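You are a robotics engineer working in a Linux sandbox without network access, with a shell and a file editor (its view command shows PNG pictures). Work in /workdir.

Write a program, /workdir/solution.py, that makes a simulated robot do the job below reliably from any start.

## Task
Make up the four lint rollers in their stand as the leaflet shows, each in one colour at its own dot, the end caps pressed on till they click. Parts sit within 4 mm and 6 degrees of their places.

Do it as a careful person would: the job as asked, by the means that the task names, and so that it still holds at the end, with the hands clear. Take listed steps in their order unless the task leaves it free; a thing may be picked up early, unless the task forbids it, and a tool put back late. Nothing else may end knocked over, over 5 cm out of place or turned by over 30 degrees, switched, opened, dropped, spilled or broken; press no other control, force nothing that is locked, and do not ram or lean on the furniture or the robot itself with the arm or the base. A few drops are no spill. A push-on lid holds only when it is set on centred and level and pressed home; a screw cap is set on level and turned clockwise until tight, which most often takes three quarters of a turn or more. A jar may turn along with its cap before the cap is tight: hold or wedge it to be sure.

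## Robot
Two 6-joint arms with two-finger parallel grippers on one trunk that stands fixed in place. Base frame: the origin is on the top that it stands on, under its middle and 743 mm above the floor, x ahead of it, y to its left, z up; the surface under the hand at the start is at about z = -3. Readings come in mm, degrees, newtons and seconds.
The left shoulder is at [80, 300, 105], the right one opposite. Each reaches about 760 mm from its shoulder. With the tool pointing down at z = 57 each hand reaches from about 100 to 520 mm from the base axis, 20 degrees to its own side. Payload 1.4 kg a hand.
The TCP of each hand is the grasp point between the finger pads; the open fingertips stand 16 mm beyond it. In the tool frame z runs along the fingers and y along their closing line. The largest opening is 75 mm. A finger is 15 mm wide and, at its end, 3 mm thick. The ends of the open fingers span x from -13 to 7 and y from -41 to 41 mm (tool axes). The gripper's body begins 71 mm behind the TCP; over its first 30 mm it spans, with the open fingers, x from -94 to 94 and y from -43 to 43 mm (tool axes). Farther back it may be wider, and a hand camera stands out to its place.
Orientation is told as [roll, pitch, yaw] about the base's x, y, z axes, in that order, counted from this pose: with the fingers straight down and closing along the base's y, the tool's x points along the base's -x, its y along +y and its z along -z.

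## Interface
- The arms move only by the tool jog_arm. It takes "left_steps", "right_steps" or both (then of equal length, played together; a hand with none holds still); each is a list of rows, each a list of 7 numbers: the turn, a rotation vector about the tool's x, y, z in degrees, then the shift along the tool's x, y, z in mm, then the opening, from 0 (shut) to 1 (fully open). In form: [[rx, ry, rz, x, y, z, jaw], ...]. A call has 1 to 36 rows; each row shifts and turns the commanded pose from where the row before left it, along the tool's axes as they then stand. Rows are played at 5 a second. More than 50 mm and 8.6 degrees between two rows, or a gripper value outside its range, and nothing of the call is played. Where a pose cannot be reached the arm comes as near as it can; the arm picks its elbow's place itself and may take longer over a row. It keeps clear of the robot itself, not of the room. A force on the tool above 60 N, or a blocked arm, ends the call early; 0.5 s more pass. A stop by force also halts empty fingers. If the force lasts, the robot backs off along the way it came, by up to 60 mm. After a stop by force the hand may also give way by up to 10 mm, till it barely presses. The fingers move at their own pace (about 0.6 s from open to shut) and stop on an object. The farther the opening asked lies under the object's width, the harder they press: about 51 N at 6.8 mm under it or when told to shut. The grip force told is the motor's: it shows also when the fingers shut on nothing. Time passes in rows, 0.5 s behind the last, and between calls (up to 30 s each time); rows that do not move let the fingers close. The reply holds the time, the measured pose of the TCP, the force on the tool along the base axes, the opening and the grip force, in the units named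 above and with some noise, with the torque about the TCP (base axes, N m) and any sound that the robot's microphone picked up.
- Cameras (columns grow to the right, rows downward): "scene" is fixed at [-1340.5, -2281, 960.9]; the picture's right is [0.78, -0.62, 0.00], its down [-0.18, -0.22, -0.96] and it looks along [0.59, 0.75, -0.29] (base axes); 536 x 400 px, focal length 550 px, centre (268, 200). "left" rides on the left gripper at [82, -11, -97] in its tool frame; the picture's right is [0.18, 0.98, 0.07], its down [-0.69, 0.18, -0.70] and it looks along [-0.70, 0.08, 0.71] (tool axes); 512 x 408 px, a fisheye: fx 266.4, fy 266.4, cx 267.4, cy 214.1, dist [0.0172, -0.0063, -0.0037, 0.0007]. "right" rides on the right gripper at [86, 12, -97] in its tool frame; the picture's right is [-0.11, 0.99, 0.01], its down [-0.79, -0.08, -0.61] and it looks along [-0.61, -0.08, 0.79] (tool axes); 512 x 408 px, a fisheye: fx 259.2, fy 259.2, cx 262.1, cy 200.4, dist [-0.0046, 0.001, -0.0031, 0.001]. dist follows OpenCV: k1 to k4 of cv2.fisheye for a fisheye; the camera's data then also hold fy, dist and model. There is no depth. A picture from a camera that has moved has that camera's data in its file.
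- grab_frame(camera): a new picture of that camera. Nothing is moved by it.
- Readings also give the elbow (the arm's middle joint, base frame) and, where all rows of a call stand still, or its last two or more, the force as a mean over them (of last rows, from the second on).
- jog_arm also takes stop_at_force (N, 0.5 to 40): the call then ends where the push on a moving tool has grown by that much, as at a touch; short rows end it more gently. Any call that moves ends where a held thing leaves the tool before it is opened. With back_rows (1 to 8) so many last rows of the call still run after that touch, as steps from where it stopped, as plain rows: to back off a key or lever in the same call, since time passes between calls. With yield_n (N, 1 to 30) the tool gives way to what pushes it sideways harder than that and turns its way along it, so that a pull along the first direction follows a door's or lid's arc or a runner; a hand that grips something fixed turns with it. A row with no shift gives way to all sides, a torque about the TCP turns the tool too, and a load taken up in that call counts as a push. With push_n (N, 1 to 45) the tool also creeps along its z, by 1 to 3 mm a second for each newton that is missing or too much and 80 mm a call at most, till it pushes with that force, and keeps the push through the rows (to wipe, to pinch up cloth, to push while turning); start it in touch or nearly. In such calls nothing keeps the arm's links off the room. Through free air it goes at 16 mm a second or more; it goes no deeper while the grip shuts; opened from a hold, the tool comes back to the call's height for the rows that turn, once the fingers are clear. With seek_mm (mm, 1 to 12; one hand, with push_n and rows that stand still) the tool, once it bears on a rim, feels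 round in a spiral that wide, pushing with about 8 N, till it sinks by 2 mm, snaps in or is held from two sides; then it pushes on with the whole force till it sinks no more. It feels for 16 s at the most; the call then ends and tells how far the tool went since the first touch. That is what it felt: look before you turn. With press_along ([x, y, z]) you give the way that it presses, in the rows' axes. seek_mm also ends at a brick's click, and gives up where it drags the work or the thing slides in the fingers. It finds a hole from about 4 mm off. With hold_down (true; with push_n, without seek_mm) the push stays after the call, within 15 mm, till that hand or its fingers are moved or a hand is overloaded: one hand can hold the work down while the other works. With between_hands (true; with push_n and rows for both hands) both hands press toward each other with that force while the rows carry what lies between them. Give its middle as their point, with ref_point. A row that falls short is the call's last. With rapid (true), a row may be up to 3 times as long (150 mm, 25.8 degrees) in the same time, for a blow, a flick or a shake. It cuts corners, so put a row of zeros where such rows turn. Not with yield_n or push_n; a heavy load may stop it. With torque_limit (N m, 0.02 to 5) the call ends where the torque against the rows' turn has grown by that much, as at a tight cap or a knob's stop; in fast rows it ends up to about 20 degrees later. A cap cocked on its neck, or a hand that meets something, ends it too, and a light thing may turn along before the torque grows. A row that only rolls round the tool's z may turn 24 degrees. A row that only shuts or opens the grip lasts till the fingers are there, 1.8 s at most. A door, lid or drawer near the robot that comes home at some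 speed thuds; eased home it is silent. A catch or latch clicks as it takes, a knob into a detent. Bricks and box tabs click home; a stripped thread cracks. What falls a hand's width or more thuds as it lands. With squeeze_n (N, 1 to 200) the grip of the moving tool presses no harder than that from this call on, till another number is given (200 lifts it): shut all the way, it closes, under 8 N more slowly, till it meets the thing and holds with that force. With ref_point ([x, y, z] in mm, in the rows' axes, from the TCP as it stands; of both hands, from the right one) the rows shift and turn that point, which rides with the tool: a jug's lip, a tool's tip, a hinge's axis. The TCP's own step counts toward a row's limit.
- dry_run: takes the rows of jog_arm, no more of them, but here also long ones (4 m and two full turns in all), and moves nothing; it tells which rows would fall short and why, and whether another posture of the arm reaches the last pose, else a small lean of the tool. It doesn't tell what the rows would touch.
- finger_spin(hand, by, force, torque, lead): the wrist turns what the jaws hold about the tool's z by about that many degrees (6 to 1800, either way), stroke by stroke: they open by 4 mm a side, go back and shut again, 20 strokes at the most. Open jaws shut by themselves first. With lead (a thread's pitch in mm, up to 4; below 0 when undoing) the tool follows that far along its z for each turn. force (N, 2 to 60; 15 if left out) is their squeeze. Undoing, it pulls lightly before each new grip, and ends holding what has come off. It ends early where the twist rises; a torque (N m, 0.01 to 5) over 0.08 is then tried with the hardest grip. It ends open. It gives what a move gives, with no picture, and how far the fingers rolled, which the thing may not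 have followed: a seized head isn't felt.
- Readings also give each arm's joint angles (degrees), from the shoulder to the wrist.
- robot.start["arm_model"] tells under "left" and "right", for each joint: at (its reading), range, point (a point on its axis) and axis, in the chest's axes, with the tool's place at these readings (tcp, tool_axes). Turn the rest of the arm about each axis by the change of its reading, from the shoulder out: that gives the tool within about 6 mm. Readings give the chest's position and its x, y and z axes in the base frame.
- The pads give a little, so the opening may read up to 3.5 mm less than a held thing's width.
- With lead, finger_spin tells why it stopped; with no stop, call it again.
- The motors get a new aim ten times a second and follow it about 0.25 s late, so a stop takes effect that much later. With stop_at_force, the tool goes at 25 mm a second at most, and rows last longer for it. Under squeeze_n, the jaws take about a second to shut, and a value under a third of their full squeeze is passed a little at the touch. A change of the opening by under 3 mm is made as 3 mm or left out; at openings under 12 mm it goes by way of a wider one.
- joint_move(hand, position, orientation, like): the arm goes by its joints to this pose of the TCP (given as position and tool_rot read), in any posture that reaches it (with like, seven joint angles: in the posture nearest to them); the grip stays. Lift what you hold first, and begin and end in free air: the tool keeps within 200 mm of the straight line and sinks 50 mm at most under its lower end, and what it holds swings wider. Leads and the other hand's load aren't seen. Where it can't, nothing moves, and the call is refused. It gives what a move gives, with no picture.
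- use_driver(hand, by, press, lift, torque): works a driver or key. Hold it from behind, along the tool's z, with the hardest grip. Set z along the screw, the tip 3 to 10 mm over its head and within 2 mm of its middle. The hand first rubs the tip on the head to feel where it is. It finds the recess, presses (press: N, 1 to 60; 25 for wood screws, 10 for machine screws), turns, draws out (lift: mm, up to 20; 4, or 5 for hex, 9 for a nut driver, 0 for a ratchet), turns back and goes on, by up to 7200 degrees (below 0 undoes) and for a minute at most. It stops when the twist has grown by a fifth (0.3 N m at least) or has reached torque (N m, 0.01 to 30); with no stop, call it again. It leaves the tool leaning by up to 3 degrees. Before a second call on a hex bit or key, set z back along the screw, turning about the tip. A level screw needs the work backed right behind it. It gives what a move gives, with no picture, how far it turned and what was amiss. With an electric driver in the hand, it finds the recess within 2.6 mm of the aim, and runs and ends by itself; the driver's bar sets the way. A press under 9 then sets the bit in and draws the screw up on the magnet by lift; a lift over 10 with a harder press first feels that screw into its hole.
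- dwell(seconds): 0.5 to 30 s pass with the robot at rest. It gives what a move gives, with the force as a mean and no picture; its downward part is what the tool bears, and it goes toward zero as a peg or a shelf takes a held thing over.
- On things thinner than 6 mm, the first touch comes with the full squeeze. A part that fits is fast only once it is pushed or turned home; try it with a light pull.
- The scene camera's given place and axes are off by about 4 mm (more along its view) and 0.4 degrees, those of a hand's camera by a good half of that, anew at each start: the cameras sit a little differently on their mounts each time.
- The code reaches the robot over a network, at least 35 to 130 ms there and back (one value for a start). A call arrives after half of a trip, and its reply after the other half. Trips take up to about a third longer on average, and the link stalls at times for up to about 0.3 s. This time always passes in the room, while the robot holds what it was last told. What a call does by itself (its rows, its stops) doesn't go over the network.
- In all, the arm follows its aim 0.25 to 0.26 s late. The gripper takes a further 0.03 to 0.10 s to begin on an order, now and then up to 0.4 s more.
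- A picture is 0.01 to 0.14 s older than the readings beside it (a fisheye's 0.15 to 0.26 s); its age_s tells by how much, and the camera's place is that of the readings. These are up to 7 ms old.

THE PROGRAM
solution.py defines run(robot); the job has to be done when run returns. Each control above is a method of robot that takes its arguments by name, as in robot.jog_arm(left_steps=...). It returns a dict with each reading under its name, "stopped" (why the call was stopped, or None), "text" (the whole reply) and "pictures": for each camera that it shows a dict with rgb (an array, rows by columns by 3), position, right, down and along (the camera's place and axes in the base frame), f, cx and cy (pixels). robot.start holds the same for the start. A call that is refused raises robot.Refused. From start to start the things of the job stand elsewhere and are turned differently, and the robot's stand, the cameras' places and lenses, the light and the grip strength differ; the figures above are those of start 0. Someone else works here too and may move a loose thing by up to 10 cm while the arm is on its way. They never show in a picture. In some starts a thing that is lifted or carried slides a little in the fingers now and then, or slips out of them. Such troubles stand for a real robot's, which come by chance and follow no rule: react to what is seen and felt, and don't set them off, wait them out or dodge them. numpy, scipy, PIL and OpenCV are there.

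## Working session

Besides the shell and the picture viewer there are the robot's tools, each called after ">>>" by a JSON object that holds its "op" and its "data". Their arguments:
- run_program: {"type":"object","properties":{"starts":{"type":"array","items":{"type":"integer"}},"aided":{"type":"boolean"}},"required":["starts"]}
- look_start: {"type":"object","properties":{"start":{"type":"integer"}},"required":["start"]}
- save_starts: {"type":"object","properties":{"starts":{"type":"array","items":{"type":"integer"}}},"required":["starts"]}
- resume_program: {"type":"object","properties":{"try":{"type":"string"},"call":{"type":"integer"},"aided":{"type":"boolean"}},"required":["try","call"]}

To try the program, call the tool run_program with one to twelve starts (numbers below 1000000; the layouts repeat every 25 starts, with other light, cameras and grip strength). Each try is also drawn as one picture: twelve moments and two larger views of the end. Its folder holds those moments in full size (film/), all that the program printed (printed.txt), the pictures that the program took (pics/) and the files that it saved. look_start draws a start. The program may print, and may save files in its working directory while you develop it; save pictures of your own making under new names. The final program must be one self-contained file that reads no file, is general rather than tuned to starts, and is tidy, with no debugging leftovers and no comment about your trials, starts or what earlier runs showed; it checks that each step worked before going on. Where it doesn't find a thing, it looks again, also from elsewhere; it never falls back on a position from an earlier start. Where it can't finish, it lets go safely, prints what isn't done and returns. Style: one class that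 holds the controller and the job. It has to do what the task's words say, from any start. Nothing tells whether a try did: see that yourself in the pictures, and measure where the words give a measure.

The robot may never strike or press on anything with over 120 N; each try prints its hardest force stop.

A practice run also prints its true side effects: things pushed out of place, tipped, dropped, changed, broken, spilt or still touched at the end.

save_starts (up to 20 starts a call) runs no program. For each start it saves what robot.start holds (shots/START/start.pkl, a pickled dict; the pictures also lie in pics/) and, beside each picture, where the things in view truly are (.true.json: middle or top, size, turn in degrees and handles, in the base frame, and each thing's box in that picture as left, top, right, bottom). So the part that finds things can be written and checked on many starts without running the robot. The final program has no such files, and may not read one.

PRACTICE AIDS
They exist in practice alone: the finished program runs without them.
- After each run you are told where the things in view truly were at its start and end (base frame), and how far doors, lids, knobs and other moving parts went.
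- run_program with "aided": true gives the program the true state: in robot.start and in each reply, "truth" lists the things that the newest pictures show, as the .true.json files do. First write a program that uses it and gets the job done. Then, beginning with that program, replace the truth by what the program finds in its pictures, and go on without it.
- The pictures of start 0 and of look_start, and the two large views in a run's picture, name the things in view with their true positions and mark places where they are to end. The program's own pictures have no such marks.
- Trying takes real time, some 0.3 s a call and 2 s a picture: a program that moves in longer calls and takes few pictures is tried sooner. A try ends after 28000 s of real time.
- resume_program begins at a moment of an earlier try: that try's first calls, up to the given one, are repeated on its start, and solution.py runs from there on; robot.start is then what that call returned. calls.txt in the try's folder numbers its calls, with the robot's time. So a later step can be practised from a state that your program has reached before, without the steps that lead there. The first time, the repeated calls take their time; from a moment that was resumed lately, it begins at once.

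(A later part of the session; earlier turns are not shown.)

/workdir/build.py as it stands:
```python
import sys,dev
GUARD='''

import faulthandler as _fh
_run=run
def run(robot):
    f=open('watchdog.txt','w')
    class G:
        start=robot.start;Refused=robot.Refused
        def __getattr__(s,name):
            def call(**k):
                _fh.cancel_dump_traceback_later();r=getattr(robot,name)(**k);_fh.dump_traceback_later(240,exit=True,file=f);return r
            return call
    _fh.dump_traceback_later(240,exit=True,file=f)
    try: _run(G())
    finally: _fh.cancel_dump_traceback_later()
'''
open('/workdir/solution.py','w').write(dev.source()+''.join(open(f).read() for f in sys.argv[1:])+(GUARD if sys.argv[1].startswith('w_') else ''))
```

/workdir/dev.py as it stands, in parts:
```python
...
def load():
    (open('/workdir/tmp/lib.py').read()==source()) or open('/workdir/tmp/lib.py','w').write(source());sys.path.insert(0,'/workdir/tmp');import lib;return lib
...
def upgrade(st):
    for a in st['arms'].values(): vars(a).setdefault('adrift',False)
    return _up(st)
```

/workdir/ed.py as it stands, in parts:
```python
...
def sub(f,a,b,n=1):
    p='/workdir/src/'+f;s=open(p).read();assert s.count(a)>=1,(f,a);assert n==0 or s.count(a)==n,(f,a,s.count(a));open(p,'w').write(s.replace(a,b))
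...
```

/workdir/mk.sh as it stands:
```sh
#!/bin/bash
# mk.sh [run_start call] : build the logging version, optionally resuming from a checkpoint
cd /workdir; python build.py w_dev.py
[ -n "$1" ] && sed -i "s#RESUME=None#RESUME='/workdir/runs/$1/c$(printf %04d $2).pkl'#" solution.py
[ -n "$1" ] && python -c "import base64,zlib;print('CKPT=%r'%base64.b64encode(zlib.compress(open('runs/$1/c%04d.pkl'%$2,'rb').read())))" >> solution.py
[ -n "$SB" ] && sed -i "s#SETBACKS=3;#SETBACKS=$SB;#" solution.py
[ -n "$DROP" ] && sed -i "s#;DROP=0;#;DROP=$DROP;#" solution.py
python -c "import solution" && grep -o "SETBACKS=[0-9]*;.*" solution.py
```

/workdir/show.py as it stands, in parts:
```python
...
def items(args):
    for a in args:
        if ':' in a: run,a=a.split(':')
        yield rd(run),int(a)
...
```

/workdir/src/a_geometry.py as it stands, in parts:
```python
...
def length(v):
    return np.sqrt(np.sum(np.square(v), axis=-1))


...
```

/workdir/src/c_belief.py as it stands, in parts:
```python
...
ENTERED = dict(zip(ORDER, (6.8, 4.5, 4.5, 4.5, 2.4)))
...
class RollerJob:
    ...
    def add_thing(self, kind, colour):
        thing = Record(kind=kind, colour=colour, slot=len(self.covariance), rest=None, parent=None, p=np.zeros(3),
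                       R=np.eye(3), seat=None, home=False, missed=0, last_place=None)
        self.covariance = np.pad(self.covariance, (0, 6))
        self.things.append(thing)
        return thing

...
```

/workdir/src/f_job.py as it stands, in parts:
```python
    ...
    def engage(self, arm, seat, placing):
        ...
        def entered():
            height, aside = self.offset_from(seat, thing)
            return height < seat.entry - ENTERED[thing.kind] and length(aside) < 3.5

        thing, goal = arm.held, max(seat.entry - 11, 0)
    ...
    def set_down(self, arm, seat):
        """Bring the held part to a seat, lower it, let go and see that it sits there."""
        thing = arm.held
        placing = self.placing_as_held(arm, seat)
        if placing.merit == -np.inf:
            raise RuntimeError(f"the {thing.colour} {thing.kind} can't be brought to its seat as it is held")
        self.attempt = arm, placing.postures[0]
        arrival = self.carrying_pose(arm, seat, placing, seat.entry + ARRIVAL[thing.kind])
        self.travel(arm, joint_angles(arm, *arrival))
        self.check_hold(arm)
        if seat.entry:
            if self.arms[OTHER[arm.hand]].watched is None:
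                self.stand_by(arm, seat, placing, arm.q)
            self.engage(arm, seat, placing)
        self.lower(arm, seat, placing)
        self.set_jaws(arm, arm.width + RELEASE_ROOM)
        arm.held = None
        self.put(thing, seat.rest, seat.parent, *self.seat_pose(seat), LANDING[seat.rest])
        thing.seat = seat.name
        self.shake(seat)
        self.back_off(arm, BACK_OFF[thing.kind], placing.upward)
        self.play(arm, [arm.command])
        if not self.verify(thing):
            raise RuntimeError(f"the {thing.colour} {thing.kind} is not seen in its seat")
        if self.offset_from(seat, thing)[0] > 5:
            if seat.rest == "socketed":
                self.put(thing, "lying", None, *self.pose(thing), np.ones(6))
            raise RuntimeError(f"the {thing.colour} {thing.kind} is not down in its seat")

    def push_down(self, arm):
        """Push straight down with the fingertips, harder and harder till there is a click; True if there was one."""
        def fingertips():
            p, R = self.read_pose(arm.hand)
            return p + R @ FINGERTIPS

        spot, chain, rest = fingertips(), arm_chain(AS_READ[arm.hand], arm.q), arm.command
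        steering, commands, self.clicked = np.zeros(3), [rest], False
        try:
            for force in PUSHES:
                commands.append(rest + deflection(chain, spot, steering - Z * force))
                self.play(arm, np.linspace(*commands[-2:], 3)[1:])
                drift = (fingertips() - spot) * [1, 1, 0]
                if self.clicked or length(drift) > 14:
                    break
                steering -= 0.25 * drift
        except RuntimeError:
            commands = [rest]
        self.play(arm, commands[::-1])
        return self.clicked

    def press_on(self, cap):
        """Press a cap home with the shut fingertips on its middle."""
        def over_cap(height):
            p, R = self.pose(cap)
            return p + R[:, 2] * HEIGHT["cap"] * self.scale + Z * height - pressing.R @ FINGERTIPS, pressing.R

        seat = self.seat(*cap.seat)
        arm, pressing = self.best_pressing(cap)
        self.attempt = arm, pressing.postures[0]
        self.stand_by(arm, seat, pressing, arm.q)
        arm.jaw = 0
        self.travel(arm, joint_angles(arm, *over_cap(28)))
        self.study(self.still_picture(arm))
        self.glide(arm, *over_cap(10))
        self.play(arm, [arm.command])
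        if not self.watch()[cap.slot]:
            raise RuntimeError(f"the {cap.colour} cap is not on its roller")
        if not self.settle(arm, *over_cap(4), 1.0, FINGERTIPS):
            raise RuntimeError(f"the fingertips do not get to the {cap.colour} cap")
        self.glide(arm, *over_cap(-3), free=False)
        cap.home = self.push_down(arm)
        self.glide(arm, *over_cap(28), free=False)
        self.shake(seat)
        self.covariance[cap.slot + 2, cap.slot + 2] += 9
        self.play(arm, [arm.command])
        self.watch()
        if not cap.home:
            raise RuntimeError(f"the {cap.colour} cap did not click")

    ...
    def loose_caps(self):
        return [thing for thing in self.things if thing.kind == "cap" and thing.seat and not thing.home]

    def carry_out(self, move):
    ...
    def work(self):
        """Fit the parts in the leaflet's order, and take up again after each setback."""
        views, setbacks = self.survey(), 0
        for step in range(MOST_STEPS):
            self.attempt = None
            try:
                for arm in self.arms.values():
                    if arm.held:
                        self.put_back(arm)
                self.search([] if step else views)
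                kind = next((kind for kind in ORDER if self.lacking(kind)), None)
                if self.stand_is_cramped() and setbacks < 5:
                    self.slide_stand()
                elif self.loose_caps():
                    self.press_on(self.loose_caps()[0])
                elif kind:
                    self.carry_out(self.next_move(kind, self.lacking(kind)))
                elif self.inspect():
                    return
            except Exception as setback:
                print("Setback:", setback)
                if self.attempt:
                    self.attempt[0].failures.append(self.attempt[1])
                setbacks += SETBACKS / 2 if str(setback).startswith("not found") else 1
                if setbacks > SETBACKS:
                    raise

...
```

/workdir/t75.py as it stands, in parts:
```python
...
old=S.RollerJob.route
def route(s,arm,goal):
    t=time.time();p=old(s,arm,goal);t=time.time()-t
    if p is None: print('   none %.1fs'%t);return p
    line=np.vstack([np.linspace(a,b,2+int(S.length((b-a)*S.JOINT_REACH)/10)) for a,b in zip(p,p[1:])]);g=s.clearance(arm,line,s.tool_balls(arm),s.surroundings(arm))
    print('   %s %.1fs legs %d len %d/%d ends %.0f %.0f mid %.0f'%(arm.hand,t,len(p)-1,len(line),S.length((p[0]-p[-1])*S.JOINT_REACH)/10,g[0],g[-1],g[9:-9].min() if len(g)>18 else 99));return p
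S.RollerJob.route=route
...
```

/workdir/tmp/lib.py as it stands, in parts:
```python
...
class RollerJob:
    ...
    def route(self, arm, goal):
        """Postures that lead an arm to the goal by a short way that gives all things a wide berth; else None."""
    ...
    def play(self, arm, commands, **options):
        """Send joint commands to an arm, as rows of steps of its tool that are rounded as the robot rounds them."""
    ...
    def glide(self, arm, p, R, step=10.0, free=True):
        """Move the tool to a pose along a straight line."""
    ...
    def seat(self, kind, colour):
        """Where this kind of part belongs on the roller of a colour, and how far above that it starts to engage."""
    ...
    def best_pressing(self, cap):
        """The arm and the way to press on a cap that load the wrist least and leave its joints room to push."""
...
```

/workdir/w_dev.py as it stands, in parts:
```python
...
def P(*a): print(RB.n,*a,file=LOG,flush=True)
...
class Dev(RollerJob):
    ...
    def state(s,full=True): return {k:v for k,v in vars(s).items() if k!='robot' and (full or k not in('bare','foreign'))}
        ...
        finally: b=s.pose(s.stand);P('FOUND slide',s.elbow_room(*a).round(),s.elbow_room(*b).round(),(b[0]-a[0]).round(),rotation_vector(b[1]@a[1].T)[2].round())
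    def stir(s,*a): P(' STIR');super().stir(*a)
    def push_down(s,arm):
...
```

View /workdir/tmp/a.png

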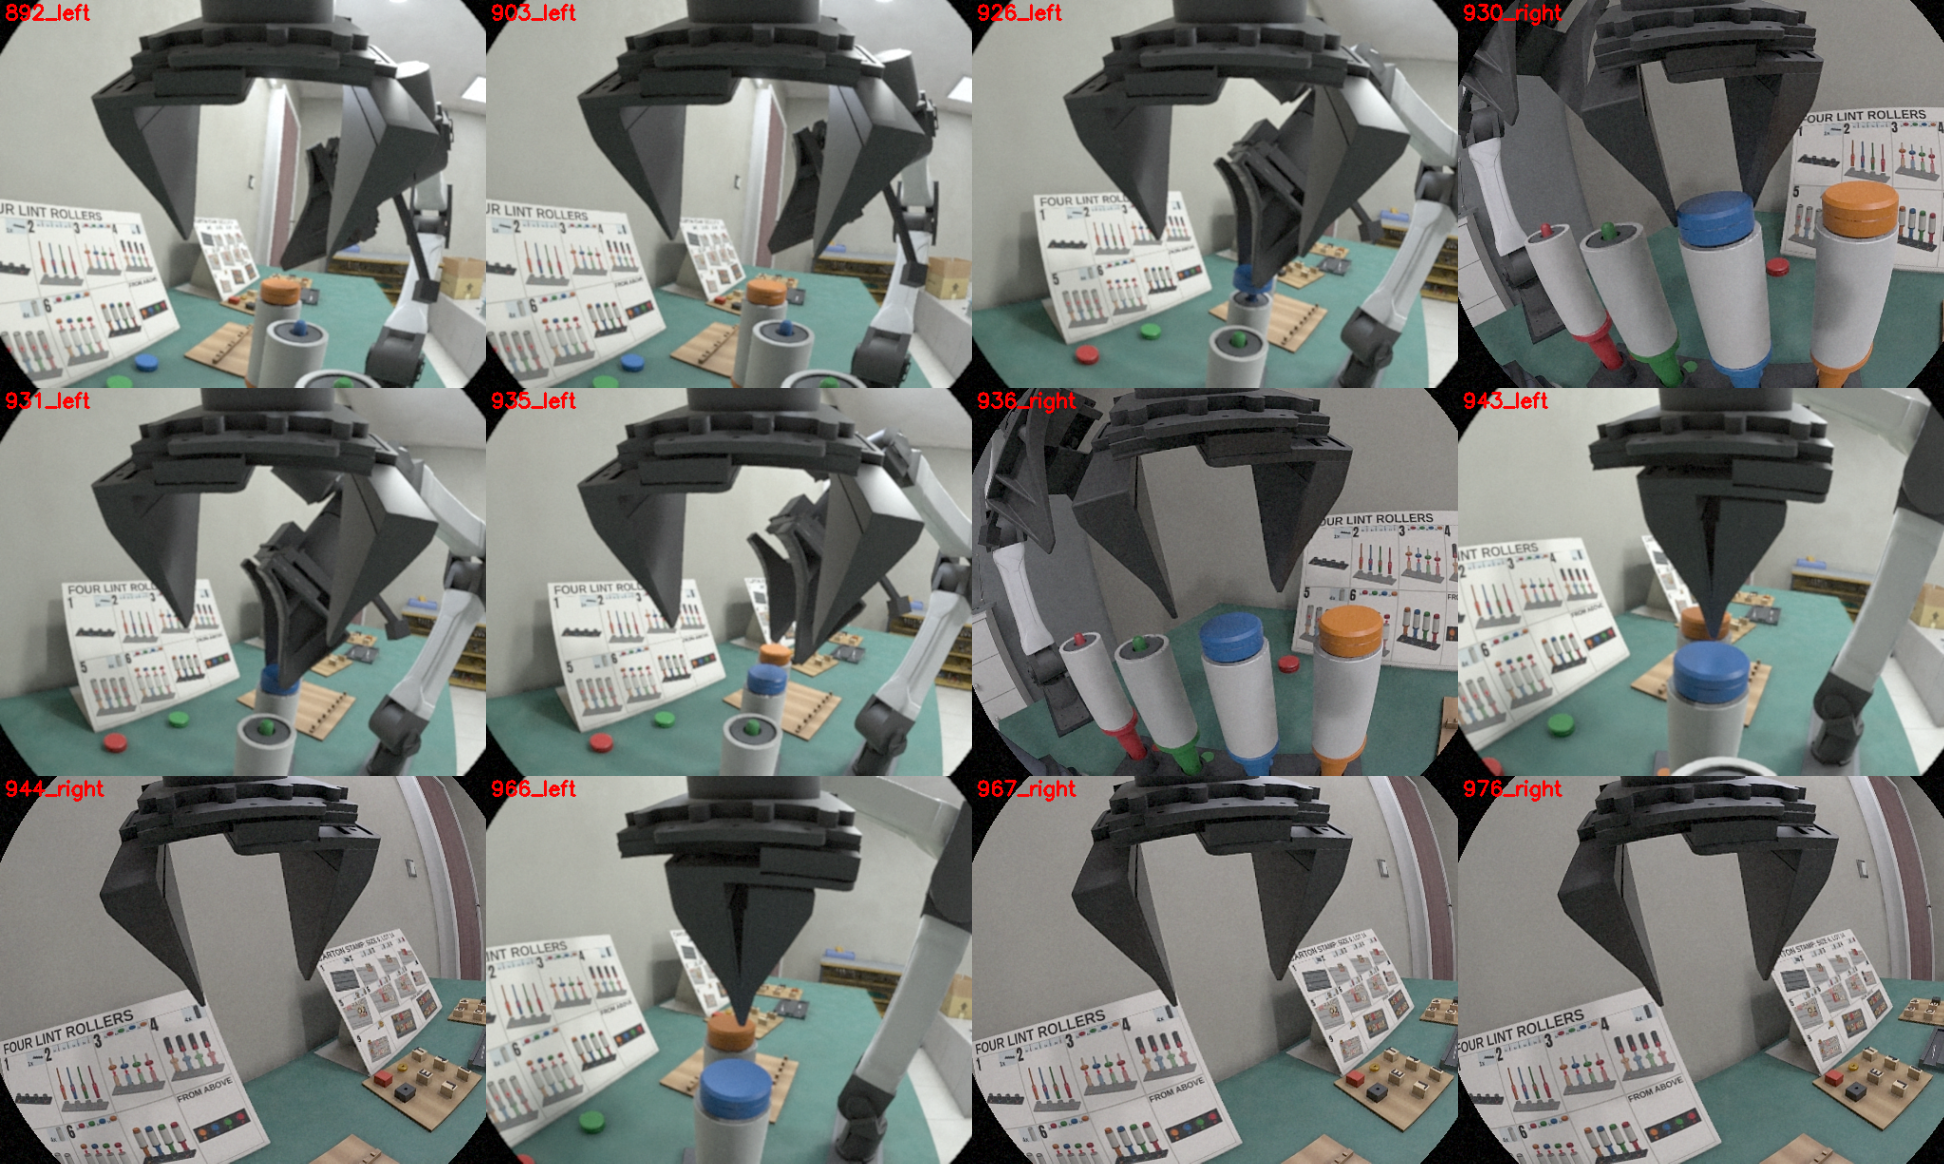

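```bash
cd /workdir; export OMP_NUM_THREADS=1; cat > e1.py <<'E'
from ed import *
sub('f_job.py','''            return height < seat.entry - ENTERED[thing.kind] and length(aside) < 3.5
''','''            return self.clicked or (height < seat.entry - ENTERED[thing.kind] and length(aside) < 3.5)
''')
sub('f_job.py','''        self.attempt = arm, placing.postures[0]
        arrival''','''        self.attempt, self.clicked = (arm, placing.postures[0]), False
        arrival''')
sub('f_job.py','''        thing.seat = seat.name
''','''        thing.seat, thing.home = seat.name, self.clicked
''')
sub('f_job.py','''        """Push straight down with the fingertips, harder and harder till there is a click; True if there was one."""''',
'''        """Push straight down with the fingertips, harder and harder till there is a click."""''')
sub('f_job.py','''        steering, commands, self.clicked = np.zeros(3), [rest], False
''','''        steering, commands = np.zeros(3), [rest]
''')
sub('f_job.py','''        self.play(arm, commands[::-1])
        return self.clicked
''','''        self.play(arm, commands[::-1])
''')
sub('f_job.py','''        seat = self.seat(*cap.seat)
        arm, pressing = self.best_pressing(cap)
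        self.attempt = arm, pressing.postures[0]
''','''        seat = self.seat(*cap.seat)
        cap.pressings += 1
        arm, pressing = self.best_pressing(cap)
        self.attempt, self.clicked = (arm, pressing.postures[0]), False
''')
sub('f_job.py','''        self.glide(arm, *over_cap(-3), free=False)
        cap.home = self.push_down(arm)
        self.glide(arm, *over_cap(28), free=False)
''','''        try:
            self.glide(arm, *over_cap(-3), free=False)
            self.push_down(arm)
            self.glide(arm, *over_cap(28), free=False)
        finally:
            cap.home = self.clicked
''')
sub('f_job.py','''        return [thing for thing in self.things if thing.kind == "cap" and thing.seat and not thing.home]
''','''        """The caps that sit on their rollers but haven't clicked, the least pressed first."""
        caps = [thing for thing in self.things if thing.kind == "cap" and thing.seat and not thing.home]
        return sorted(caps, key=lambda cap: cap.pressings)
''')
sub('f_job.py','''                elif self.loose_caps():
''','''                elif any(cap.pressings < 3 or not kind for cap in self.loose_caps()):
''')
sub('c_belief.py','seat=None, home=False, missed=0,','seat=None, home=False, pressings=0, missed=0,')
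E
python e1.py; sed -i "s/    return _up(st)/    for t in st['things']: vars(t).setdefault('pressings',0)\n    return _up(st)/" dev.py; sed -n 13,90p fake.py; ls shots
```

```text
            s.r[h+'_position']=list(p);s.r[h+'_tool_rot']=list(S.Rotation.from_matrix(R@S.TOOL_DOWN).as_euler('xyz',degrees=True));s.r[h+'_mean force']=[0,0,0]
        return dict(s.r,stopped=None,text='click')
    def joint_move(s,hand,position,orientation):
        s.P[hand]=(np.array(position),S.Rotation.from_euler('xyz',orientation,degrees=True).as_matrix()@S.TOOL_DOWN);return s.reply()
    def jog_arm(s,**k):
        json.dumps(k)
        for h in S.SIDE:
            for r in k.get(h+'_steps',[]):
                assert np.isfinite(r).all() and 0<=r[6]<=1
                p,R=s.P[h];s.P[h]=(p+R@r[3:6],R@S.rotation(r[:3]));s.r[h+'_opening']=max(75*r[6],s.width[h]);s.rows+=1
        return s.reply()
    def grab_frame(s,camera): return {'text':'','pictures':{camera:s.start['pictures'][camera]}}
def layout(n):
    T={}
    for f in glob.glob(f'/workdir/shots/{n}/pics/*.true.json'):
        d=json.load(open(f))
        for t in (d if isinstance(d,list) else d['things']): T[(t['name'],tuple(t['centre']))]=t
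    return list(T.values())
class Job(S.RollerJob):
    def picture(s,arm): s.robot.pics+=1;return S.Record(arm=arm,palette=0)
    def fit_outline(s,*a): return None
    def top_side(s,t,m,axis,v): return axis
    def study(s,v): v.seen={t.slot:True for t in s.things};return v
    def pick_up(s,arm,thing,picking): s.robot.width[arm.hand]=picking.width;super().pick_up(arm,thing,picking)
    def map_bench(s,views):
        rng=np.random.default_rng(s.seed);T=layout(s.n);jit=s.seed>=25
        s.scale=rng.uniform(0.95,1.05);s.bare=np.ones(S.BENCH_GRID.shape[:2],np.float32)
        for t in T:
            n=t['name'].split();kind=n[-1];c=np.array(t['centre']);yaw=[v for k,v in t.items() if 'turn' in k or 'yaw' in k][0]
            x=[x for x in s.things if x.kind==kind and not x.rest and (n[0] not in S.COLOURS or x.colour==n[0])]
            if not x: continue
            x=x[0];foot=c*[1,1,0]+S.Z*s.bench
            if kind=='stand': x.order=[S.COLOURS[i] for i in rng.permutation(4)];s.put(x,'standing',None,foot,S.turn(2,yaw+180*rng.integers(2)),[1]*6)
            elif kind=='handle':
                ax=S.turn(2,yaw+90)@S.X;s.put(x,'lying',None,foot+S.Z*25*s.scale-ax*105*s.scale,S.align(S.Z,ax),[1]*6)
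                s.trays.append((foot+S.Z*(25*s.scale-24),S.align(S.X,ax),np.array([130,45,18])))
            else: s.put(x,'standing',None,foot,np.eye(3),[1]*6)
        edge=max([455]+[max(h[0][0],h[1][0])+h[2]+22 for x in s.located() if -390<x.p[1]<40 for h in s.hulls(x)])
        s.boxes=[(np.array([edge,-215 if s.n==6 else -170,s.bench])+S.turn(1,31)@[60,0,175],S.turn(1,31),np.array([60,220,175])),(np.array([830,0,0]),np.eye(3),np.array([100,900,600]))]
        for x in s.things:
            while not x.rest:
                p=np.array([rng.uniform(80,560),rng.uniform(-270,380),s.bench])
                if min(d(p[None]+5*S.Z,*sh)[0] for h in S.SIDE for d,sh,_ in s.surroundings(s.arms[h]).shapes)>42: s.put(x,'standing',None,p,np.eye(3),[1]*6)
def trial(seed,verbose=False):
    n=seed%25;rb=Robot(pickle.load(open(f'/workdir/shots/{n}/start.pkl','rb')));j=Job(rb);j.n,j.seed=n,seed;t=time.time();out=[]
    try:
        j.survey();out.append('room %.0f'%j.elbow_room(*j.pose(j.stand)).min())
        if j.stand_is_cramped(): a=j.pose(j.stand);j.slide_stand();b=j.pose(j.stand);out.append('-> %.0f %s %.0f'%(j.elbow_room(*b).min(),(b[0]-a[0]).round(),S.rotation_vector(b[1]@a[1].T)[2]))
        for kind in S.ORDER:
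            out.append('|')
            while j.lacking(kind) and len(out)<45:
                m=j.next_move(kind,j.lacking(kind));relay=m.seat.name is None or m.thing.colour not in (m.seat.name[1],'grey')
                out.append('%s%s%.1f'%('*'*relay,m.arm.hand[0],m.merit))
                if verbose: print(kind,out[-1],'lean %.0f h %.0f slide %d'%(S.angle_between(m.picking.R[:,2],-S.Z),m.picking.p[2],m.placing.slide),'%.1f'%m.picking.merit,m.picking.postures[0].round(),m.placing.postures[0].round())
                j.carry_out(m)
                if kind=='cap' and m.thing.seat:
                    if verbose: a,w=j.best_pressing(m.thing);print('press',a.hand,w.postures[0].round(),S.angle_between(w.R[:,2],-S.Z).round(),S.deflection(S.arm_chain(a,w.postures[0]),j.pose(m.thing)[0],-30*S.Z))
                    j.press_on(m.thing)
    except RuntimeError as e: out.append('FAIL '+str(e)+' @'+','.join(f.name for f in traceback.extract_tb(e.__traceback__)[1:]))
    print(seed,'%.0fs'%(time.time()-t),rb.calls,rb.rows,' '.join(out),flush=True);return j
if __name__=='__main__':
    for a in sys.argv[1:]: trial(int(a),len(sys.argv)==2)
0
1
10
11
12
13
14
15
16
17
18
19
2
4
5
6
7
8
9
```

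>>> {"op": "save_starts", "data": {"starts": [20,21,22,23,24]}}

```text
shots/20: start.pkl, pics/000_scene.true.json, pics/000_right.true.json, pics/000_left.true.json
shots/21: start.pkl, pics/000_scene.true.json, pics/000_right.true.json, pics/000_left.true.json
shots/22: start.pkl, pics/000_scene.true.json, pics/000_right.true.json, pics/000_left.true.json
shots/23: start.pkl, pics/000_scene.true.json, pics/000_right.true.json, pics/000_left.true.json
shots/24: start.pkl, pics/000_scene.true.json, pics/000_right.true.json, pics/000_left.true.json
```

```bash
cd /workdir; export OMP_NUM_THREADS=1; python - <<'E'
s=open('fake.py').read()
if 'trap_' not in s:
    s=s.replace("    def map_bench(s,views):","""    def route(s,arm,goal):
        r=super().route(arm,goal)
        if r is None: pickle.dump(({k:v for k,v in vars(s).items() if k not in('robot','bare','foreign')},arm.hand,goal),open('tmp/trap_%d_%d.pkl'%(s.seed,s.robot.calls),'wb'))
        return r
    def map_bench(s,views):""")
    open('fake.py','w').write(s)
s=open('w_dev.py').read()
if 'trap' not in s:
    s=s.replace("    def stir(s,*a)","""    def route(s,arm,goal):
        r=super().route(arm,goal)
        if r is None: P('NOROUTE',arm.hand);pickle.dump((s.state(False),arm.hand,goal),open('trap%04d.pk'%RB.n,'wb'))
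        return r
    def stir(s,*a)""")
    open('w_dev.py','w').write(s)
E
python -c "import dev;dev.load()"; nohup timeout 1500 python fake.py 21 46 71 96 121 146 171 196 20 45 22 23 24 > tmp/fake21.txt 2>&1 &
SB=10 ./mk.sh
```

```text
SETBACKS=10;RESUME=None;DROP=0;DROPPED=set();DRNG=np.random.default_rng()
```

>>> {"op": "run_program", "data": {"starts": [21,46,71,63,20,45]}}

```text
start 21: the program ran to its end; ended at 515 s after 324 calls; force stops 0; side effects: none; picture: runs/036_start21/film.png
truly, at the start (base frame, mm): roller stand middle [183.0, -198.0, 14.0], turned -87.0 degrees; orange roller handle middle [388.0, -484.0, 18.0], turned -87.0 degrees; orange guard ring middle [321.0, -242.0, 0.0], turned -144.0 degrees; roller core middle [393.0, 134.0, 42.0], turned -6.0 degrees; sticky refill middle [269.0, 57.0, 42.0], turned -101.0 degrees; blue roller handle middle [383.0, -387.0, 18.0], turned -87.0 degrees; blue guard ring middle [273.0, -160.0, 0.0], turned 41.0 degrees; roller core middle [264.0, 192.0, 42.0], turned -64.0 degrees; sticky refill middle [438.0, 244.0, 42.0], turned 145.0 degrees; green roller handle middle [390.0, -531.0, 18.0], turned -88.0 degrees; green guard ring middle [90.0, 27.0, 0.0], turned -163.0 degrees; roller core middle [193.0, 74.0, 42.0], turned -169.0 degrees; sticky refill middle [433.0, 66.0, 42.0], turned -95.0 degrees; red roller handle middle [385.0, -434.0, 18.0], turned -87.0 degrees; red guard ring middle [304.0, -35.0, 0.0], turned -3.0 degrees; roller core middle [555.0, 156.0, 42.0], turned -55.0 degrees
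truly, at the end (base frame, mm): roller stand middle [190.0, -123.0, 14.0], turned -87.0 degrees; orange roller handle middle [195.0, -86.0, 103.0], turned -60.0 degrees; orange guard ring middle [321.0, -242.0, 0.0], turned -144.0 degrees; roller core middle [393.0, 134.0, 42.0], turned -6.0 degrees; sticky refill middle [269.0, 57.0, 42.0], turned -101.0 degrees; blue roller handle middle [199.0, -159.0, 103.0], turned -61.0 degrees; blue guard ring middle [273.0, -160.0, 0.0], turned 41.0 degrees; roller core middle [264.0, 192.0, 42.0], turned -64.0 degrees; sticky refill middle [438.0, 244.0, 42.0], turned 145.0 degrees; green roller handle middle [202.0, -232.0, 103.0], turned -151.0 degrees; green guard ring middle [90.0, 27.0, 0.0], turned -163.0 degrees; roller core middle [193.0, 74.0, 42.0], turned -169.0 degrees; sticky refill middle [433.0, 66.0, 42.0], turned -95.0 degrees; red roller handle middle [206.0, -305.0, 93.0], turned -56.0 degrees; red guard ring middle [304.0, -35.0, 0.0], turned -3.0 degrees; roller core middle [555.0, 156.0, 42.0], turned -55.0 degrees
Setback: the stand is not where it was
Setback: the right arm finds no free way
Setback: the right arm finds no free way
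Setback: the right arm finds no free way
Setback: the right arm finds no free way
Setback: the right arm finds no free way
Setback: the right arm finds no free way
Setback: the right arm finds no free way
Setback: the right arm finds no free way
Setback: the right arm finds no free way
Setback: too many tries bring
Stopped: too many tries bring
While clearing away: the right arm finds no free way
While clearing away: the right arm finds no free way
Not done: no ring at red, orange, green, blue; no core at red, orange, green, blue; no refill at red, orange, green, blue; no cap at red, orange, green, blue

start 46: the program ran to its end; ended at 1752 s after 1243 calls; force stops 0; side effects: none; picture: runs/036_start46/film.png
truly, at the start (base frame, mm): roller stand middle [183.0, -198.0, 14.0], turned -87.0 degrees; orange roller handle middle [388.0, -484.0, 18.0], turned -87.0 degrees; orange guard ring middle [321.0, -242.0, 0.0], turned -144.0 degrees; roller core middle [393.0, 134.0, 42.0], turned -6.0 degrees; sticky refill middle [269.0, 57.0, 42.0], turned -101.0 degrees; blue roller handle middle [383.0, -387.0, 18.0], turned -87.0 degrees; blue guard ring middle [273.0, -160.0, 0.0], turned 41.0 degrees; roller core middle [264.0, 192.0, 42.0], turned -64.0 degrees; sticky refill middle [438.0, 244.0, 42.0], turned 145.0 degrees; green roller handle middle [390.0, -531.0, 18.0], turned -88.0 degrees; green guard ring middle [90.0, 27.0, 0.0], turned -163.0 degrees; roller core middle [193.0, 74.0, 42.0], turned -169.0 degrees; sticky refill middle [433.0, 66.0, 42.0], turned -95.0 degrees; red roller handle middle [385.0, -434.0, 18.0], turned -87.0 degrees; red guard ring middle [304.0, -35.0, 0.0], turned -3.0 degrees; roller core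 middle [555.0, 156.0, 42.0], turned -55.0 degrees
truly, at the end (base frame, mm): roller stand middle [193.0, -267.0, 14.0], turned -88.0 degrees; orange roller handle middle [195.0, -86.0, 93.0], turned 142.0 degrees; orange guard ring middle [195.0, -86.0, 84.0], turned -140.0 degrees; sticky refill middle [196.0, -86.0, 135.0], turned -127.0 degrees; blue roller handle middle [196.0, -158.0, 103.0], turned -58.0 degrees; blue guard ring middle [197.0, -158.0, 94.0], turned 113.0 degrees; sticky refill middle [200.0, -231.0, 146.0], turned 69.0 degrees; green roller handle middle [199.0, -230.0, 103.0], turned -110.0 degrees; green guard ring middle [199.0, -230.0, 94.0], turned 168.0 degrees; sticky refill middle [203.0, -303.0, 146.0], turned -137.0 degrees; red roller handle middle [203.0, -303.0, 103.0], turned -106.0 degrees; red guard ring middle [203.0, -303.0, 94.0], turned -106.0 degrees; sticky refill middle [197.0, -158.0, 146.0], turned -116.0 degrees; orange end cap middle [195.0, -86.0, 190.0], turned 170.0 degrees; blue end cap middle [196.0, -158.0, 200.0], turned 102.0 degrees; green end cap middle [199.0, -230.0, 200.0], turned 117.0 degrees
Setback: the stand is not where it was
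Setback: the orange ring does not go on
All four rollers are made up.

start 71: the program ran to its end; ended at 1548 s after 1118 calls; force stops 0; side effects: none; picture: runs/036_start71/film.png
truly, at the start (base frame, mm): roller stand middle [183.0, -198.0, 14.0], turned -87.0 degrees; orange roller handle middle [388.0, -484.0, 18.0], turned -87.0 degrees; orange guard ring middle [321.0, -242.0, 0.0], turned -144.0 degrees; roller core middle [393.0, 134.0, 42.0], turned -6.0 degrees; sticky refill middle [269.0, 57.0, 42.0], turned -101.0 degrees; blue roller handle middle [383.0, -387.0, 18.0], turned -87.0 degrees; blue guard ring middle [273.0, -160.0, 0.0], turned 41.0 degrees; roller core middle [264.0, 192.0, 42.0], turned -64.0 degrees; sticky refill middle [438.0, 244.0, 42.0], turned 145.0 degrees; green roller handle middle [390.0, -531.0, 18.0], turned -88.0 degrees; green guard ring middle [90.0, 27.0, 0.0], turned -163.0 degrees; sticky refill middle [433.0, 66.0, 42.0], turned -95.0 degrees; red roller handle middle [385.0, -434.0, 18.0], turned -87.0 degrees; red guard ring middle [304.0, -35.0, 0.0], turned -3.0 degrees; roller core middle [555.0, 156.0, 42.0], turned -55.0 degrees; sticky refill middle [475.0, 161.0, 42.0], turned -60.0 degrees
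truly, at the end (base frame, mm): roller stand middle [200.0, -190.0, 14.0], turned -78.0 degrees; orange roller handle middle [186.0, -81.0, 103.0], turned -60.0 degrees; orange guard ring middle [186.0, -82.0, 94.0], turned -139.0 degrees; sticky refill middle [186.0, -81.0, 146.0], turned -124.0 degrees; blue roller handle middle [200.0, -153.0, 103.0], turned -55.0 degrees; blue guard ring middle [201.0, -153.0, 94.0], turned -84.0 degrees; sticky refill middle [214.0, -225.0, 146.0], turned 90.0 degrees; green roller handle middle [215.0, -224.0, 103.0], turned 146.0 degrees; green guard ring middle [215.0, -224.0, 94.0], turned -30.0 degrees; sticky refill middle [229.0, -296.0, 146.0], turned -130.0 degrees; red roller handle middle [229.0, -295.0, 103.0], turned 2.0 degrees; red guard ring middle [229.0, -295.0, 94.0], turned -92.0 degrees; sticky refill middle [200.0, -153.0, 146.0], turned -112.0 degrees; orange end cap middle [186.0, -81.0, 200.0], turned 169.0 degrees; blue end cap middle [200.0, -153.0, 200.0], turned 82.0 degrees; green end cap middle [215.0, -224.0, 200.0], turned 92.0 degrees
Setback: the green cap is not where it was
All four rollers are made up.

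start 63: the program ran to its end; ended at 1306 s after 974 calls; force stops 0; side effects: none; picture: runs/036_start63/film.png
truly, at the start (base frame, mm): roller stand middle [180.0, -80.0, 17.0], turned 118.0 degrees; orange roller handle middle [316.0, -437.0, 21.0], turned -88.0 degrees; orange guard ring middle [378.0, -234.0, 2.0], turned -72.0 degrees; roller core middle [427.0, 87.0, 46.0], turned 28.0 degrees; sticky refill middle [417.0, 272.0, 46.0], turned -24.0 degrees; blue roller handle middle [313.0, -336.0, 21.0], turned -88.0 degrees; blue guard ring middle [363.0, -88.0, 2.0], turned -87.0 degrees; roller core middle [315.0, 111.0, 46.0], turned 34.0 degrees; sticky refill middle [581.0, 206.0, 46.0], turned -179.0 degrees; green roller handle middle [318.0, -489.0, 21.0], turned -88.0 degrees; green guard ring middle [348.0, 22.0, 2.0], turned -53.0 degrees; roller core middle [251.0, 113.0, 46.0], turned 22.0 degrees; sticky refill middle [385.0, 199.0, 46.0], turned 175.0 degrees; red roller handle middle [314.0, -386.0, 21.0], turned -88.0 degrees; red guard ring middle [342.0, -159.0, 2.0], turned -110.0 degrees; roller core middle [259.0, 190.0, 46.0], turned -15.0 degrees
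truly, at the end (base frame, mm): roller stand middle [180.0, -80.0, 17.0], turned 118.0 degrees; orange roller handle middle [227.0, -186.0, 111.0], turned 19.0 degrees; orange guard ring middle [228.0, -185.0, 102.0], turned -46.0 degrees; sticky refill middle [156.0, -50.0, 156.0], turned -95.0 degrees; blue roller handle middle [191.0, -118.0, 111.0], turned -59.0 degrees; blue guard ring middle [192.0, -117.0, 102.0], turned -115.0 degrees; roller core middle [119.0, 20.0, 156.0], turned -25.0 degrees; sticky refill middle [191.0, -117.0, 156.0], turned 112.0 degrees; green roller handle middle [155.0, -49.0, 111.0], turned -55.0 degrees; green guard ring middle [155.0, -50.0, 102.0], turned -75.0 degrees; sticky refill middle [226.0, -184.0, 156.0], turned 170.0 degrees; red roller handle middle [119.0, 20.0, 111.0], turned -18.0 degrees; red guard ring middle [119.0, 20.0, 102.0], turned -128.0 degrees; sticky refill middle [119.0, 21.0, 156.0], turned -132.0 degrees; orange end cap middle [227.0, -186.0, 214.0], turned 84.0 degrees; blue end cap middle [191.0, -118.0, 214.0], turned 166.0 degrees
All four rollers are made up.

start 20: the program ran to its end; ended at 1549 s after 1114 calls; force stops 0; side effects: none; picture: runs/036_start20/film.png
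truly, at the start (base frame, mm): roller stand middle [167.0, -124.0, 13.0], turned -79.0 degrees; orange roller handle middle [389.0, -475.0, 17.0], turned -85.0 degrees; orange guard ring middle [330.0, -237.0, -3.0], turned 70.0 degrees; roller core middle [74.0, 106.0, 42.0], turned 42.0 degrees; sticky refill middle [534.0, 149.0, 42.0], turned -161.0 degrees; blue roller handle middle [380.0, -371.0, 17.0], turned -85.0 degrees; blue guard ring middle [351.0, -114.0, -3.0], turned -102.0 degrees; roller core middle [180.0, 145.0, 42.0], turned 31.0 degrees; sticky refill middle [279.0, -28.0, 42.0], turned 97.0 degrees; green roller handle middle [393.0, -526.0, 17.0], turned -85.0 degrees; green guard ring middle [354.0, 251.0, -3.0], turned -42.0 degrees; roller core middle [329.0, 151.0, 42.0], turned 25.0 degrees; sticky refill middle [406.0, 177.0, 42.0], turned -81.0 degrees; red roller handle middle [384.0, -424.0, 17.0], turned -85.0 degrees; red guard ring middle [269.0, 43.0, -3.0], turned -116.0 degrees; roller core middle [539.0, 227.0, 42.0], turned -166.0 degrees
truly, at the end (base frame, mm): roller stand middle [167.0, -124.0, 13.0], turned -79.0 degrees; orange roller handle middle [152.0, -9.0, 107.0], turned -30.0 degrees; orange guard ring middle [153.0, -8.0, 97.0], turned 62.0 degrees; sticky refill middle [168.0, -85.0, 152.0], turned 128.0 degrees; blue roller handle middle [168.0, -84.0, 107.0], turned -70.0 degrees; blue guard ring middle [167.0, -84.0, 97.0], turned -176.0 degrees; sticky refill middle [153.0, -9.0, 152.0], turned 92.0 degrees; green roller handle middle [183.0, -160.0, 107.0], turned -17.0 degrees; green guard ring middle [184.0, -161.0, 97.0], turned 131.0 degrees; sticky refill middle [183.0, -161.0, 152.0], turned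 -111.0 degrees; red roller handle middle [198.0, -236.0, 106.0], turned -3.0 degrees; red guard ring middle [198.0, -236.0, 97.0], turned 154.0 degrees; roller core middle [152.0, -8.0, 151.0], turned -52.0 degrees; sticky refill middle [198.0, -235.0, 152.0], turned 13.0 degrees; orange end cap middle [152.0, -9.0, 210.0], turned 8.0 degrees; blue end cap middle [168.0, -84.0, 210.0], turned -82.0 degrees
Setback: stopped in row 12 (left hand): the held thing left the tool; the commanded pose is now the measured one
Setback: stopped in row 8 (left hand): the held thing left the tool; the commanded pose is now the measured one
All four rollers are made up.

start 45: the program ran to its end; ended at 1441 s after 1047 calls; force stops 0; side effects: none; picture: runs/036_start45/film.png
truly, at the start (base frame, mm): roller stand middle [167.0, -124.0, 13.0], turned -79.0 degrees; orange roller handle middle [389.0, -475.0, 17.0], turned -85.0 degrees; orange guard ring middle [330.0, -237.0, -3.0], turned 70.0 degrees; roller core middle [74.0, 106.0, 42.0], turned 42.0 degrees; sticky refill middle [534.0, 149.0, 42.0], turned -161.0 degrees; blue roller handle middle [380.0, -371.0, 17.0], turned -85.0 degrees; blue guard ring middle [351.0, -114.0, -3.0], turned -102.0 degrees; roller core middle [180.0, 145.0, 42.0], turned 31.0 degrees; sticky refill middle [279.0, -28.0, 42.0], turned 97.0 degrees; green roller handle middle [393.0, -526.0, 17.0], turned -85.0 degrees; green guard ring middle [354.0, 251.0, -3.0], turned -42.0 degrees; roller core middle [329.0, 151.0, 42.0], turned 25.0 degrees; sticky refill middle [406.0, 177.0, 42.0], turned -81.0 degrees; red roller handle middle [384.0, -424.0, 17.0], turned -85.0 degrees; red guard ring middle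 [269.0, 43.0, -3.0], turned -116.0 degrees; roller core middle [539.0, 227.0, 42.0], turned -166.0 degrees
truly, at the end (base frame, mm): roller stand middle [167.0, -124.0, 13.0], turned -79.0 degrees; orange roller handle middle [152.0, -9.0, 107.0], turned -40.0 degrees; orange guard ring middle [152.0, -10.0, 97.0], turned 101.0 degrees; sticky refill middle [168.0, -85.0, 152.0], turned 142.0 degrees; blue roller handle middle [168.0, -85.0, 107.0], turned -70.0 degrees; blue guard ring middle [168.0, -85.0, 97.0], turned -150.0 degrees; roller core middle [153.0, -8.0, 151.0], turned -28.0 degrees; sticky refill middle [152.0, -9.0, 152.0], turned 93.0 degrees; green roller handle middle [183.0, -160.0, 107.0], turned -7.0 degrees; green guard ring middle [183.0, -161.0, 97.0], turned -84.0 degrees; sticky refill middle [182.0, -162.0, 152.0], turned -122.0 degrees; red roller handle middle [198.0, -236.0, 107.0], turned -13.0 degrees; red guard ring middle [199.0, -236.0, 97.0], turned 155.0 degrees; sticky refill middle [198.0, -235.0, 152.0], turned -37.0 degrees; orange end cap middle [152.0, -9.0, 210.0], turned 8.0 degrees; blue end cap middle [168.0, -85.0, 210.0], turned -81.0 degrees
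All four rollers are made up.
```

```bash
cd /workdir; ls runs | tail -20; cat lg.sh; cat mk.sh; cat tmp/fake21.txt | tail -40; ls tmp/trap_* runs/036_start21/
```

```text
033_start57
033_start58
033_start59
034_start20
034_start21
034_start22
034_start23
034_start24
034_start51
034_start52
034_start55
034_start60
034_start63
034_start84
036_start20
036_start21
036_start45
036_start46
036_start63
036_start71
#!/bin/bash
for d in /workdir/runs/$1_start*; do echo "== ${d##*/} $(grep -E 'SURVEY|END' $d/log.txt | cut -c1-100 | tr '\n' ' ') moves $(grep -c MOVE $d/log.txt) pushes $(awk '/PRESS/{n=0} / push /{n++} /snap|click/{printf "%d ",n+1}' $d/log.txt)"; grep -E 'SETB|!!|Error|DROP|FOUND' $d/log.txt | grep -v -E 'heard: snap$|has slipped out|heard: thud' | sed "s/array//g; s/'carry_out', //g; s/; the commanded pose is now the measured one//; s/, approached as far as the arm can//" | cut -c1-170 | head -${2:-12}; done
#!/bin/bash
# mk.sh [run_start call] : build the logging version, optionally resuming from a checkpoint
cd /workdir; python build.py w_dev.py
[ -n "$1" ] && sed -i "s#RESUME=None#RESUME='/workdir/runs/$1/c$(printf %04d $2).pkl'#" solution.py
[ -n "$1" ] && python -c "import base64,zlib;print('CKPT=%r'%base64.b64encode(zlib.compress(open('runs/$1/c%04d.pkl'%$2,'rb').read())))" >> solution.py
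[ -n "$SB" ] && sed -i "s#SETBACKS=3;#SETBACKS=$SB;#" solution.py
[ -n "$DROP" ] && sed -i "s#;DROP=0;#;DROP=$DROP;#" solution.py
python -c "import solution" && grep -o "SETBACKS=[0-9]*;.*" solution.py
21 17s 82 388 room 140 | *r0.6 *r-0.7 FAIL the right arm finds no free way @carry_out,pick_up,pick_up,travel
46 20s 89 440 room 122 -> 124 [ 0. -6.  0.] 0 | *r0.3 *r-0.6 FAIL the right arm finds no free way @carry_out,pick_up,pick_up,travel
71 24s 81 397 room 138 | *r0.5 *r-1.5 FAIL the right arm finds no free way @carry_out,pick_up,pick_up,travel
96 147s 805 4089 room 140 | *r0.6 *r-0.4 l4.0 *r-2.1 l4.0 *r0.2 l4.2 l3.0 | r2.2 r3.1 *r1.5 r2.5 r1.3 | r2.6 l3.1 l4.0 l4.3 | r2.5 l3.1 l4.0 l4.4 | r3.6 l4.5 l4.6 *l3.0 r4.0
121 126s 767 3880 room 139 | *r0.5 *r-1.9 l4.0 l4.0 *r-0.7 l4.2 r0.9 | r3.0 *r2.0 r3.1 *l1.7 r2.7 r1.2 | r2.5 l3.1 l4.0 l4.3 | r2.5 l3.1 l4.0 l4.5 | r3.3 r3.7 l4.5 l4.5
146 200s 850 4403 room 122 -> 126 [ 1. 24.  0.] 2 | *r0.7 *r-1.1 *r0.4 l3.4 l3.9 *l2.0 l3.4 r1.5 | r2.5 l3.4 *l-0.1 r2.3 *l-0.2 r0.8 | l3.2 l4.0 l4.3 l1.7 | l3.2 l4.1 l4.4 *l0.6 r1.6 | l3.6 l4.4 l4.6 *l2.0 r3.0
171 35s 81 379 room 138 | *r0.4 *r-0.2 FAIL the right arm finds no free way @carry_out,pick_up,pick_up,travel
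196 32s 90 449 room 122 -> 124 [ 0. -6.  0.] 0 | *r0.3 *r-1.1 FAIL the right arm finds no free way @carry_out,pick_up,pick_up,travel
20 99s 720 3635 room 135 | *r1.2 *r0.7 l3.3 l3.7 r2.5 r2.6 | r3.1 l3.2 r3.3 *l1.1 r2.1 | l3.1 l3.8 l4.1 l4.2 | l3.0 l3.9 l4.3 l4.5 | r3.6 l4.1 r4.2 l4.6
45 99s 707 3641 room 151 | *r0.6 *r1.3 l3.4 l4.0 r2.5 r2.3 | r2.6 l2.7 l3.0 l3.5 | r3.5 l3.8 l4.1 l4.2 | r3.2 l3.8 l4.3 l4.5 | r4.1 l4.5 l4.6 l4.6
22 80s 701 3619 room 179 | *r2.3 l3.7 r3.3 r3.0 r2.7 | l2.6 l3.2 r3.5 *l2.5 r3.5 | r3.8 r4.0 l4.1 r4.2 | l3.8 r4.0 l4.3 l4.2 | r4.0 l4.5 l4.6 l4.6
23 84s 742 3776 room 209 | *r2.3 l4.1 *r2.4 r4.2 r3.7 r2.8 | r2.6 l2.9 l3.2 *r2.7 r3.7 | r4.0 r4.0 l4.3 l4.0 | l3.7 r4.1 l4.1 r4.0 | l4.4 l4.5 l4.6 *l3.5 r4.5
24 47s 670 3387 room 207 | r3.6 r2.9 r3.0 r2.8 | l3.5 r3.5 r3.8 *l4.2 l2.7 | r4.2 l4.2 r4.1 *l2.1 r4.3 | l4.2 l4.3 l4.5 r4.5 | l4.3 l4.5 l4.6 l4.6
tmp/trap_171_80.pkl
tmp/trap_171_81.pkl
tmp/trap_196_89.pkl
tmp/trap_196_90.pkl
tmp/trap_21_81.pkl
tmp/trap_21_82.pkl
tmp/trap_22_483.pkl
tmp/trap_23_360.pkl
tmp/trap_45_574.pkl
tmp/trap_45_634.pkl
tmp/trap_46_88.pkl
tmp/trap_46_89.pkl
tmp/trap_71_80.pkl
tmp/trap_71_81.pkl

runs/036_start21/:
c0077.pkl
c0087.pkl
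c0118.pkl
c0143.pkl
c0183.pkl
c0215.pkl
c0249.pkl
c0289.pkl
c0322.pkl
c0324.pkl
calls.txt
drives.pkl
film
film.png
log.pkl
log.txt
pics
printed.txt
solution.py
trap0322.pk
trap0323.pk
trap0324.pk
v0081.pkl
v0084.pkl
v0087.pkl
v0091.pkl
v0094.pkl
v0099.pkl
v0103.pkl
v0106.pkl
v0107.pkl
v0111.pkl
v0112.pkl
v0117.pkl
v0118.pkl
v0123.pkl
v0127.pkl
v0132.pkl
v0137.pkl
v0142.pkl
v0143.pkl
v0150.pkl
v0153.pkl
v0159.pkl
v0163.pkl
v0167.pkl
v0168.pkl
v0176.pkl
v0177.pkl
v0182.pkl
v0183.pkl
v0187.pkl
v0190.pkl
v0195.pkl
v0199.pkl
v0202.pkl
v0203.pkl
v0208.pkl
v0209.pkl
v0214.pkl
v0215.pkl
v0220.pkl
v0223.pkl
v0229.pkl
v0234.pkl
v0237.pkl
v0238.pkl
v0242.pkl
v0243.pkl
v0248.pkl
v0249.pkl
v0256.pkl
v0259.pkl
v0266.pkl
v0271.pkl
v0275.pkl
v0276.pkl
v0282.pkl
v0283.pkl
v0288.pkl
v0289.pkl
v0294.pkl
v0297.pkl
v0302.pkl
v0307.pkl
v0310.pkl
v0311.pkl
v0315.pkl
v0316.pkl
v0321.pkl
v0322.pkl
watchdog.txt
```

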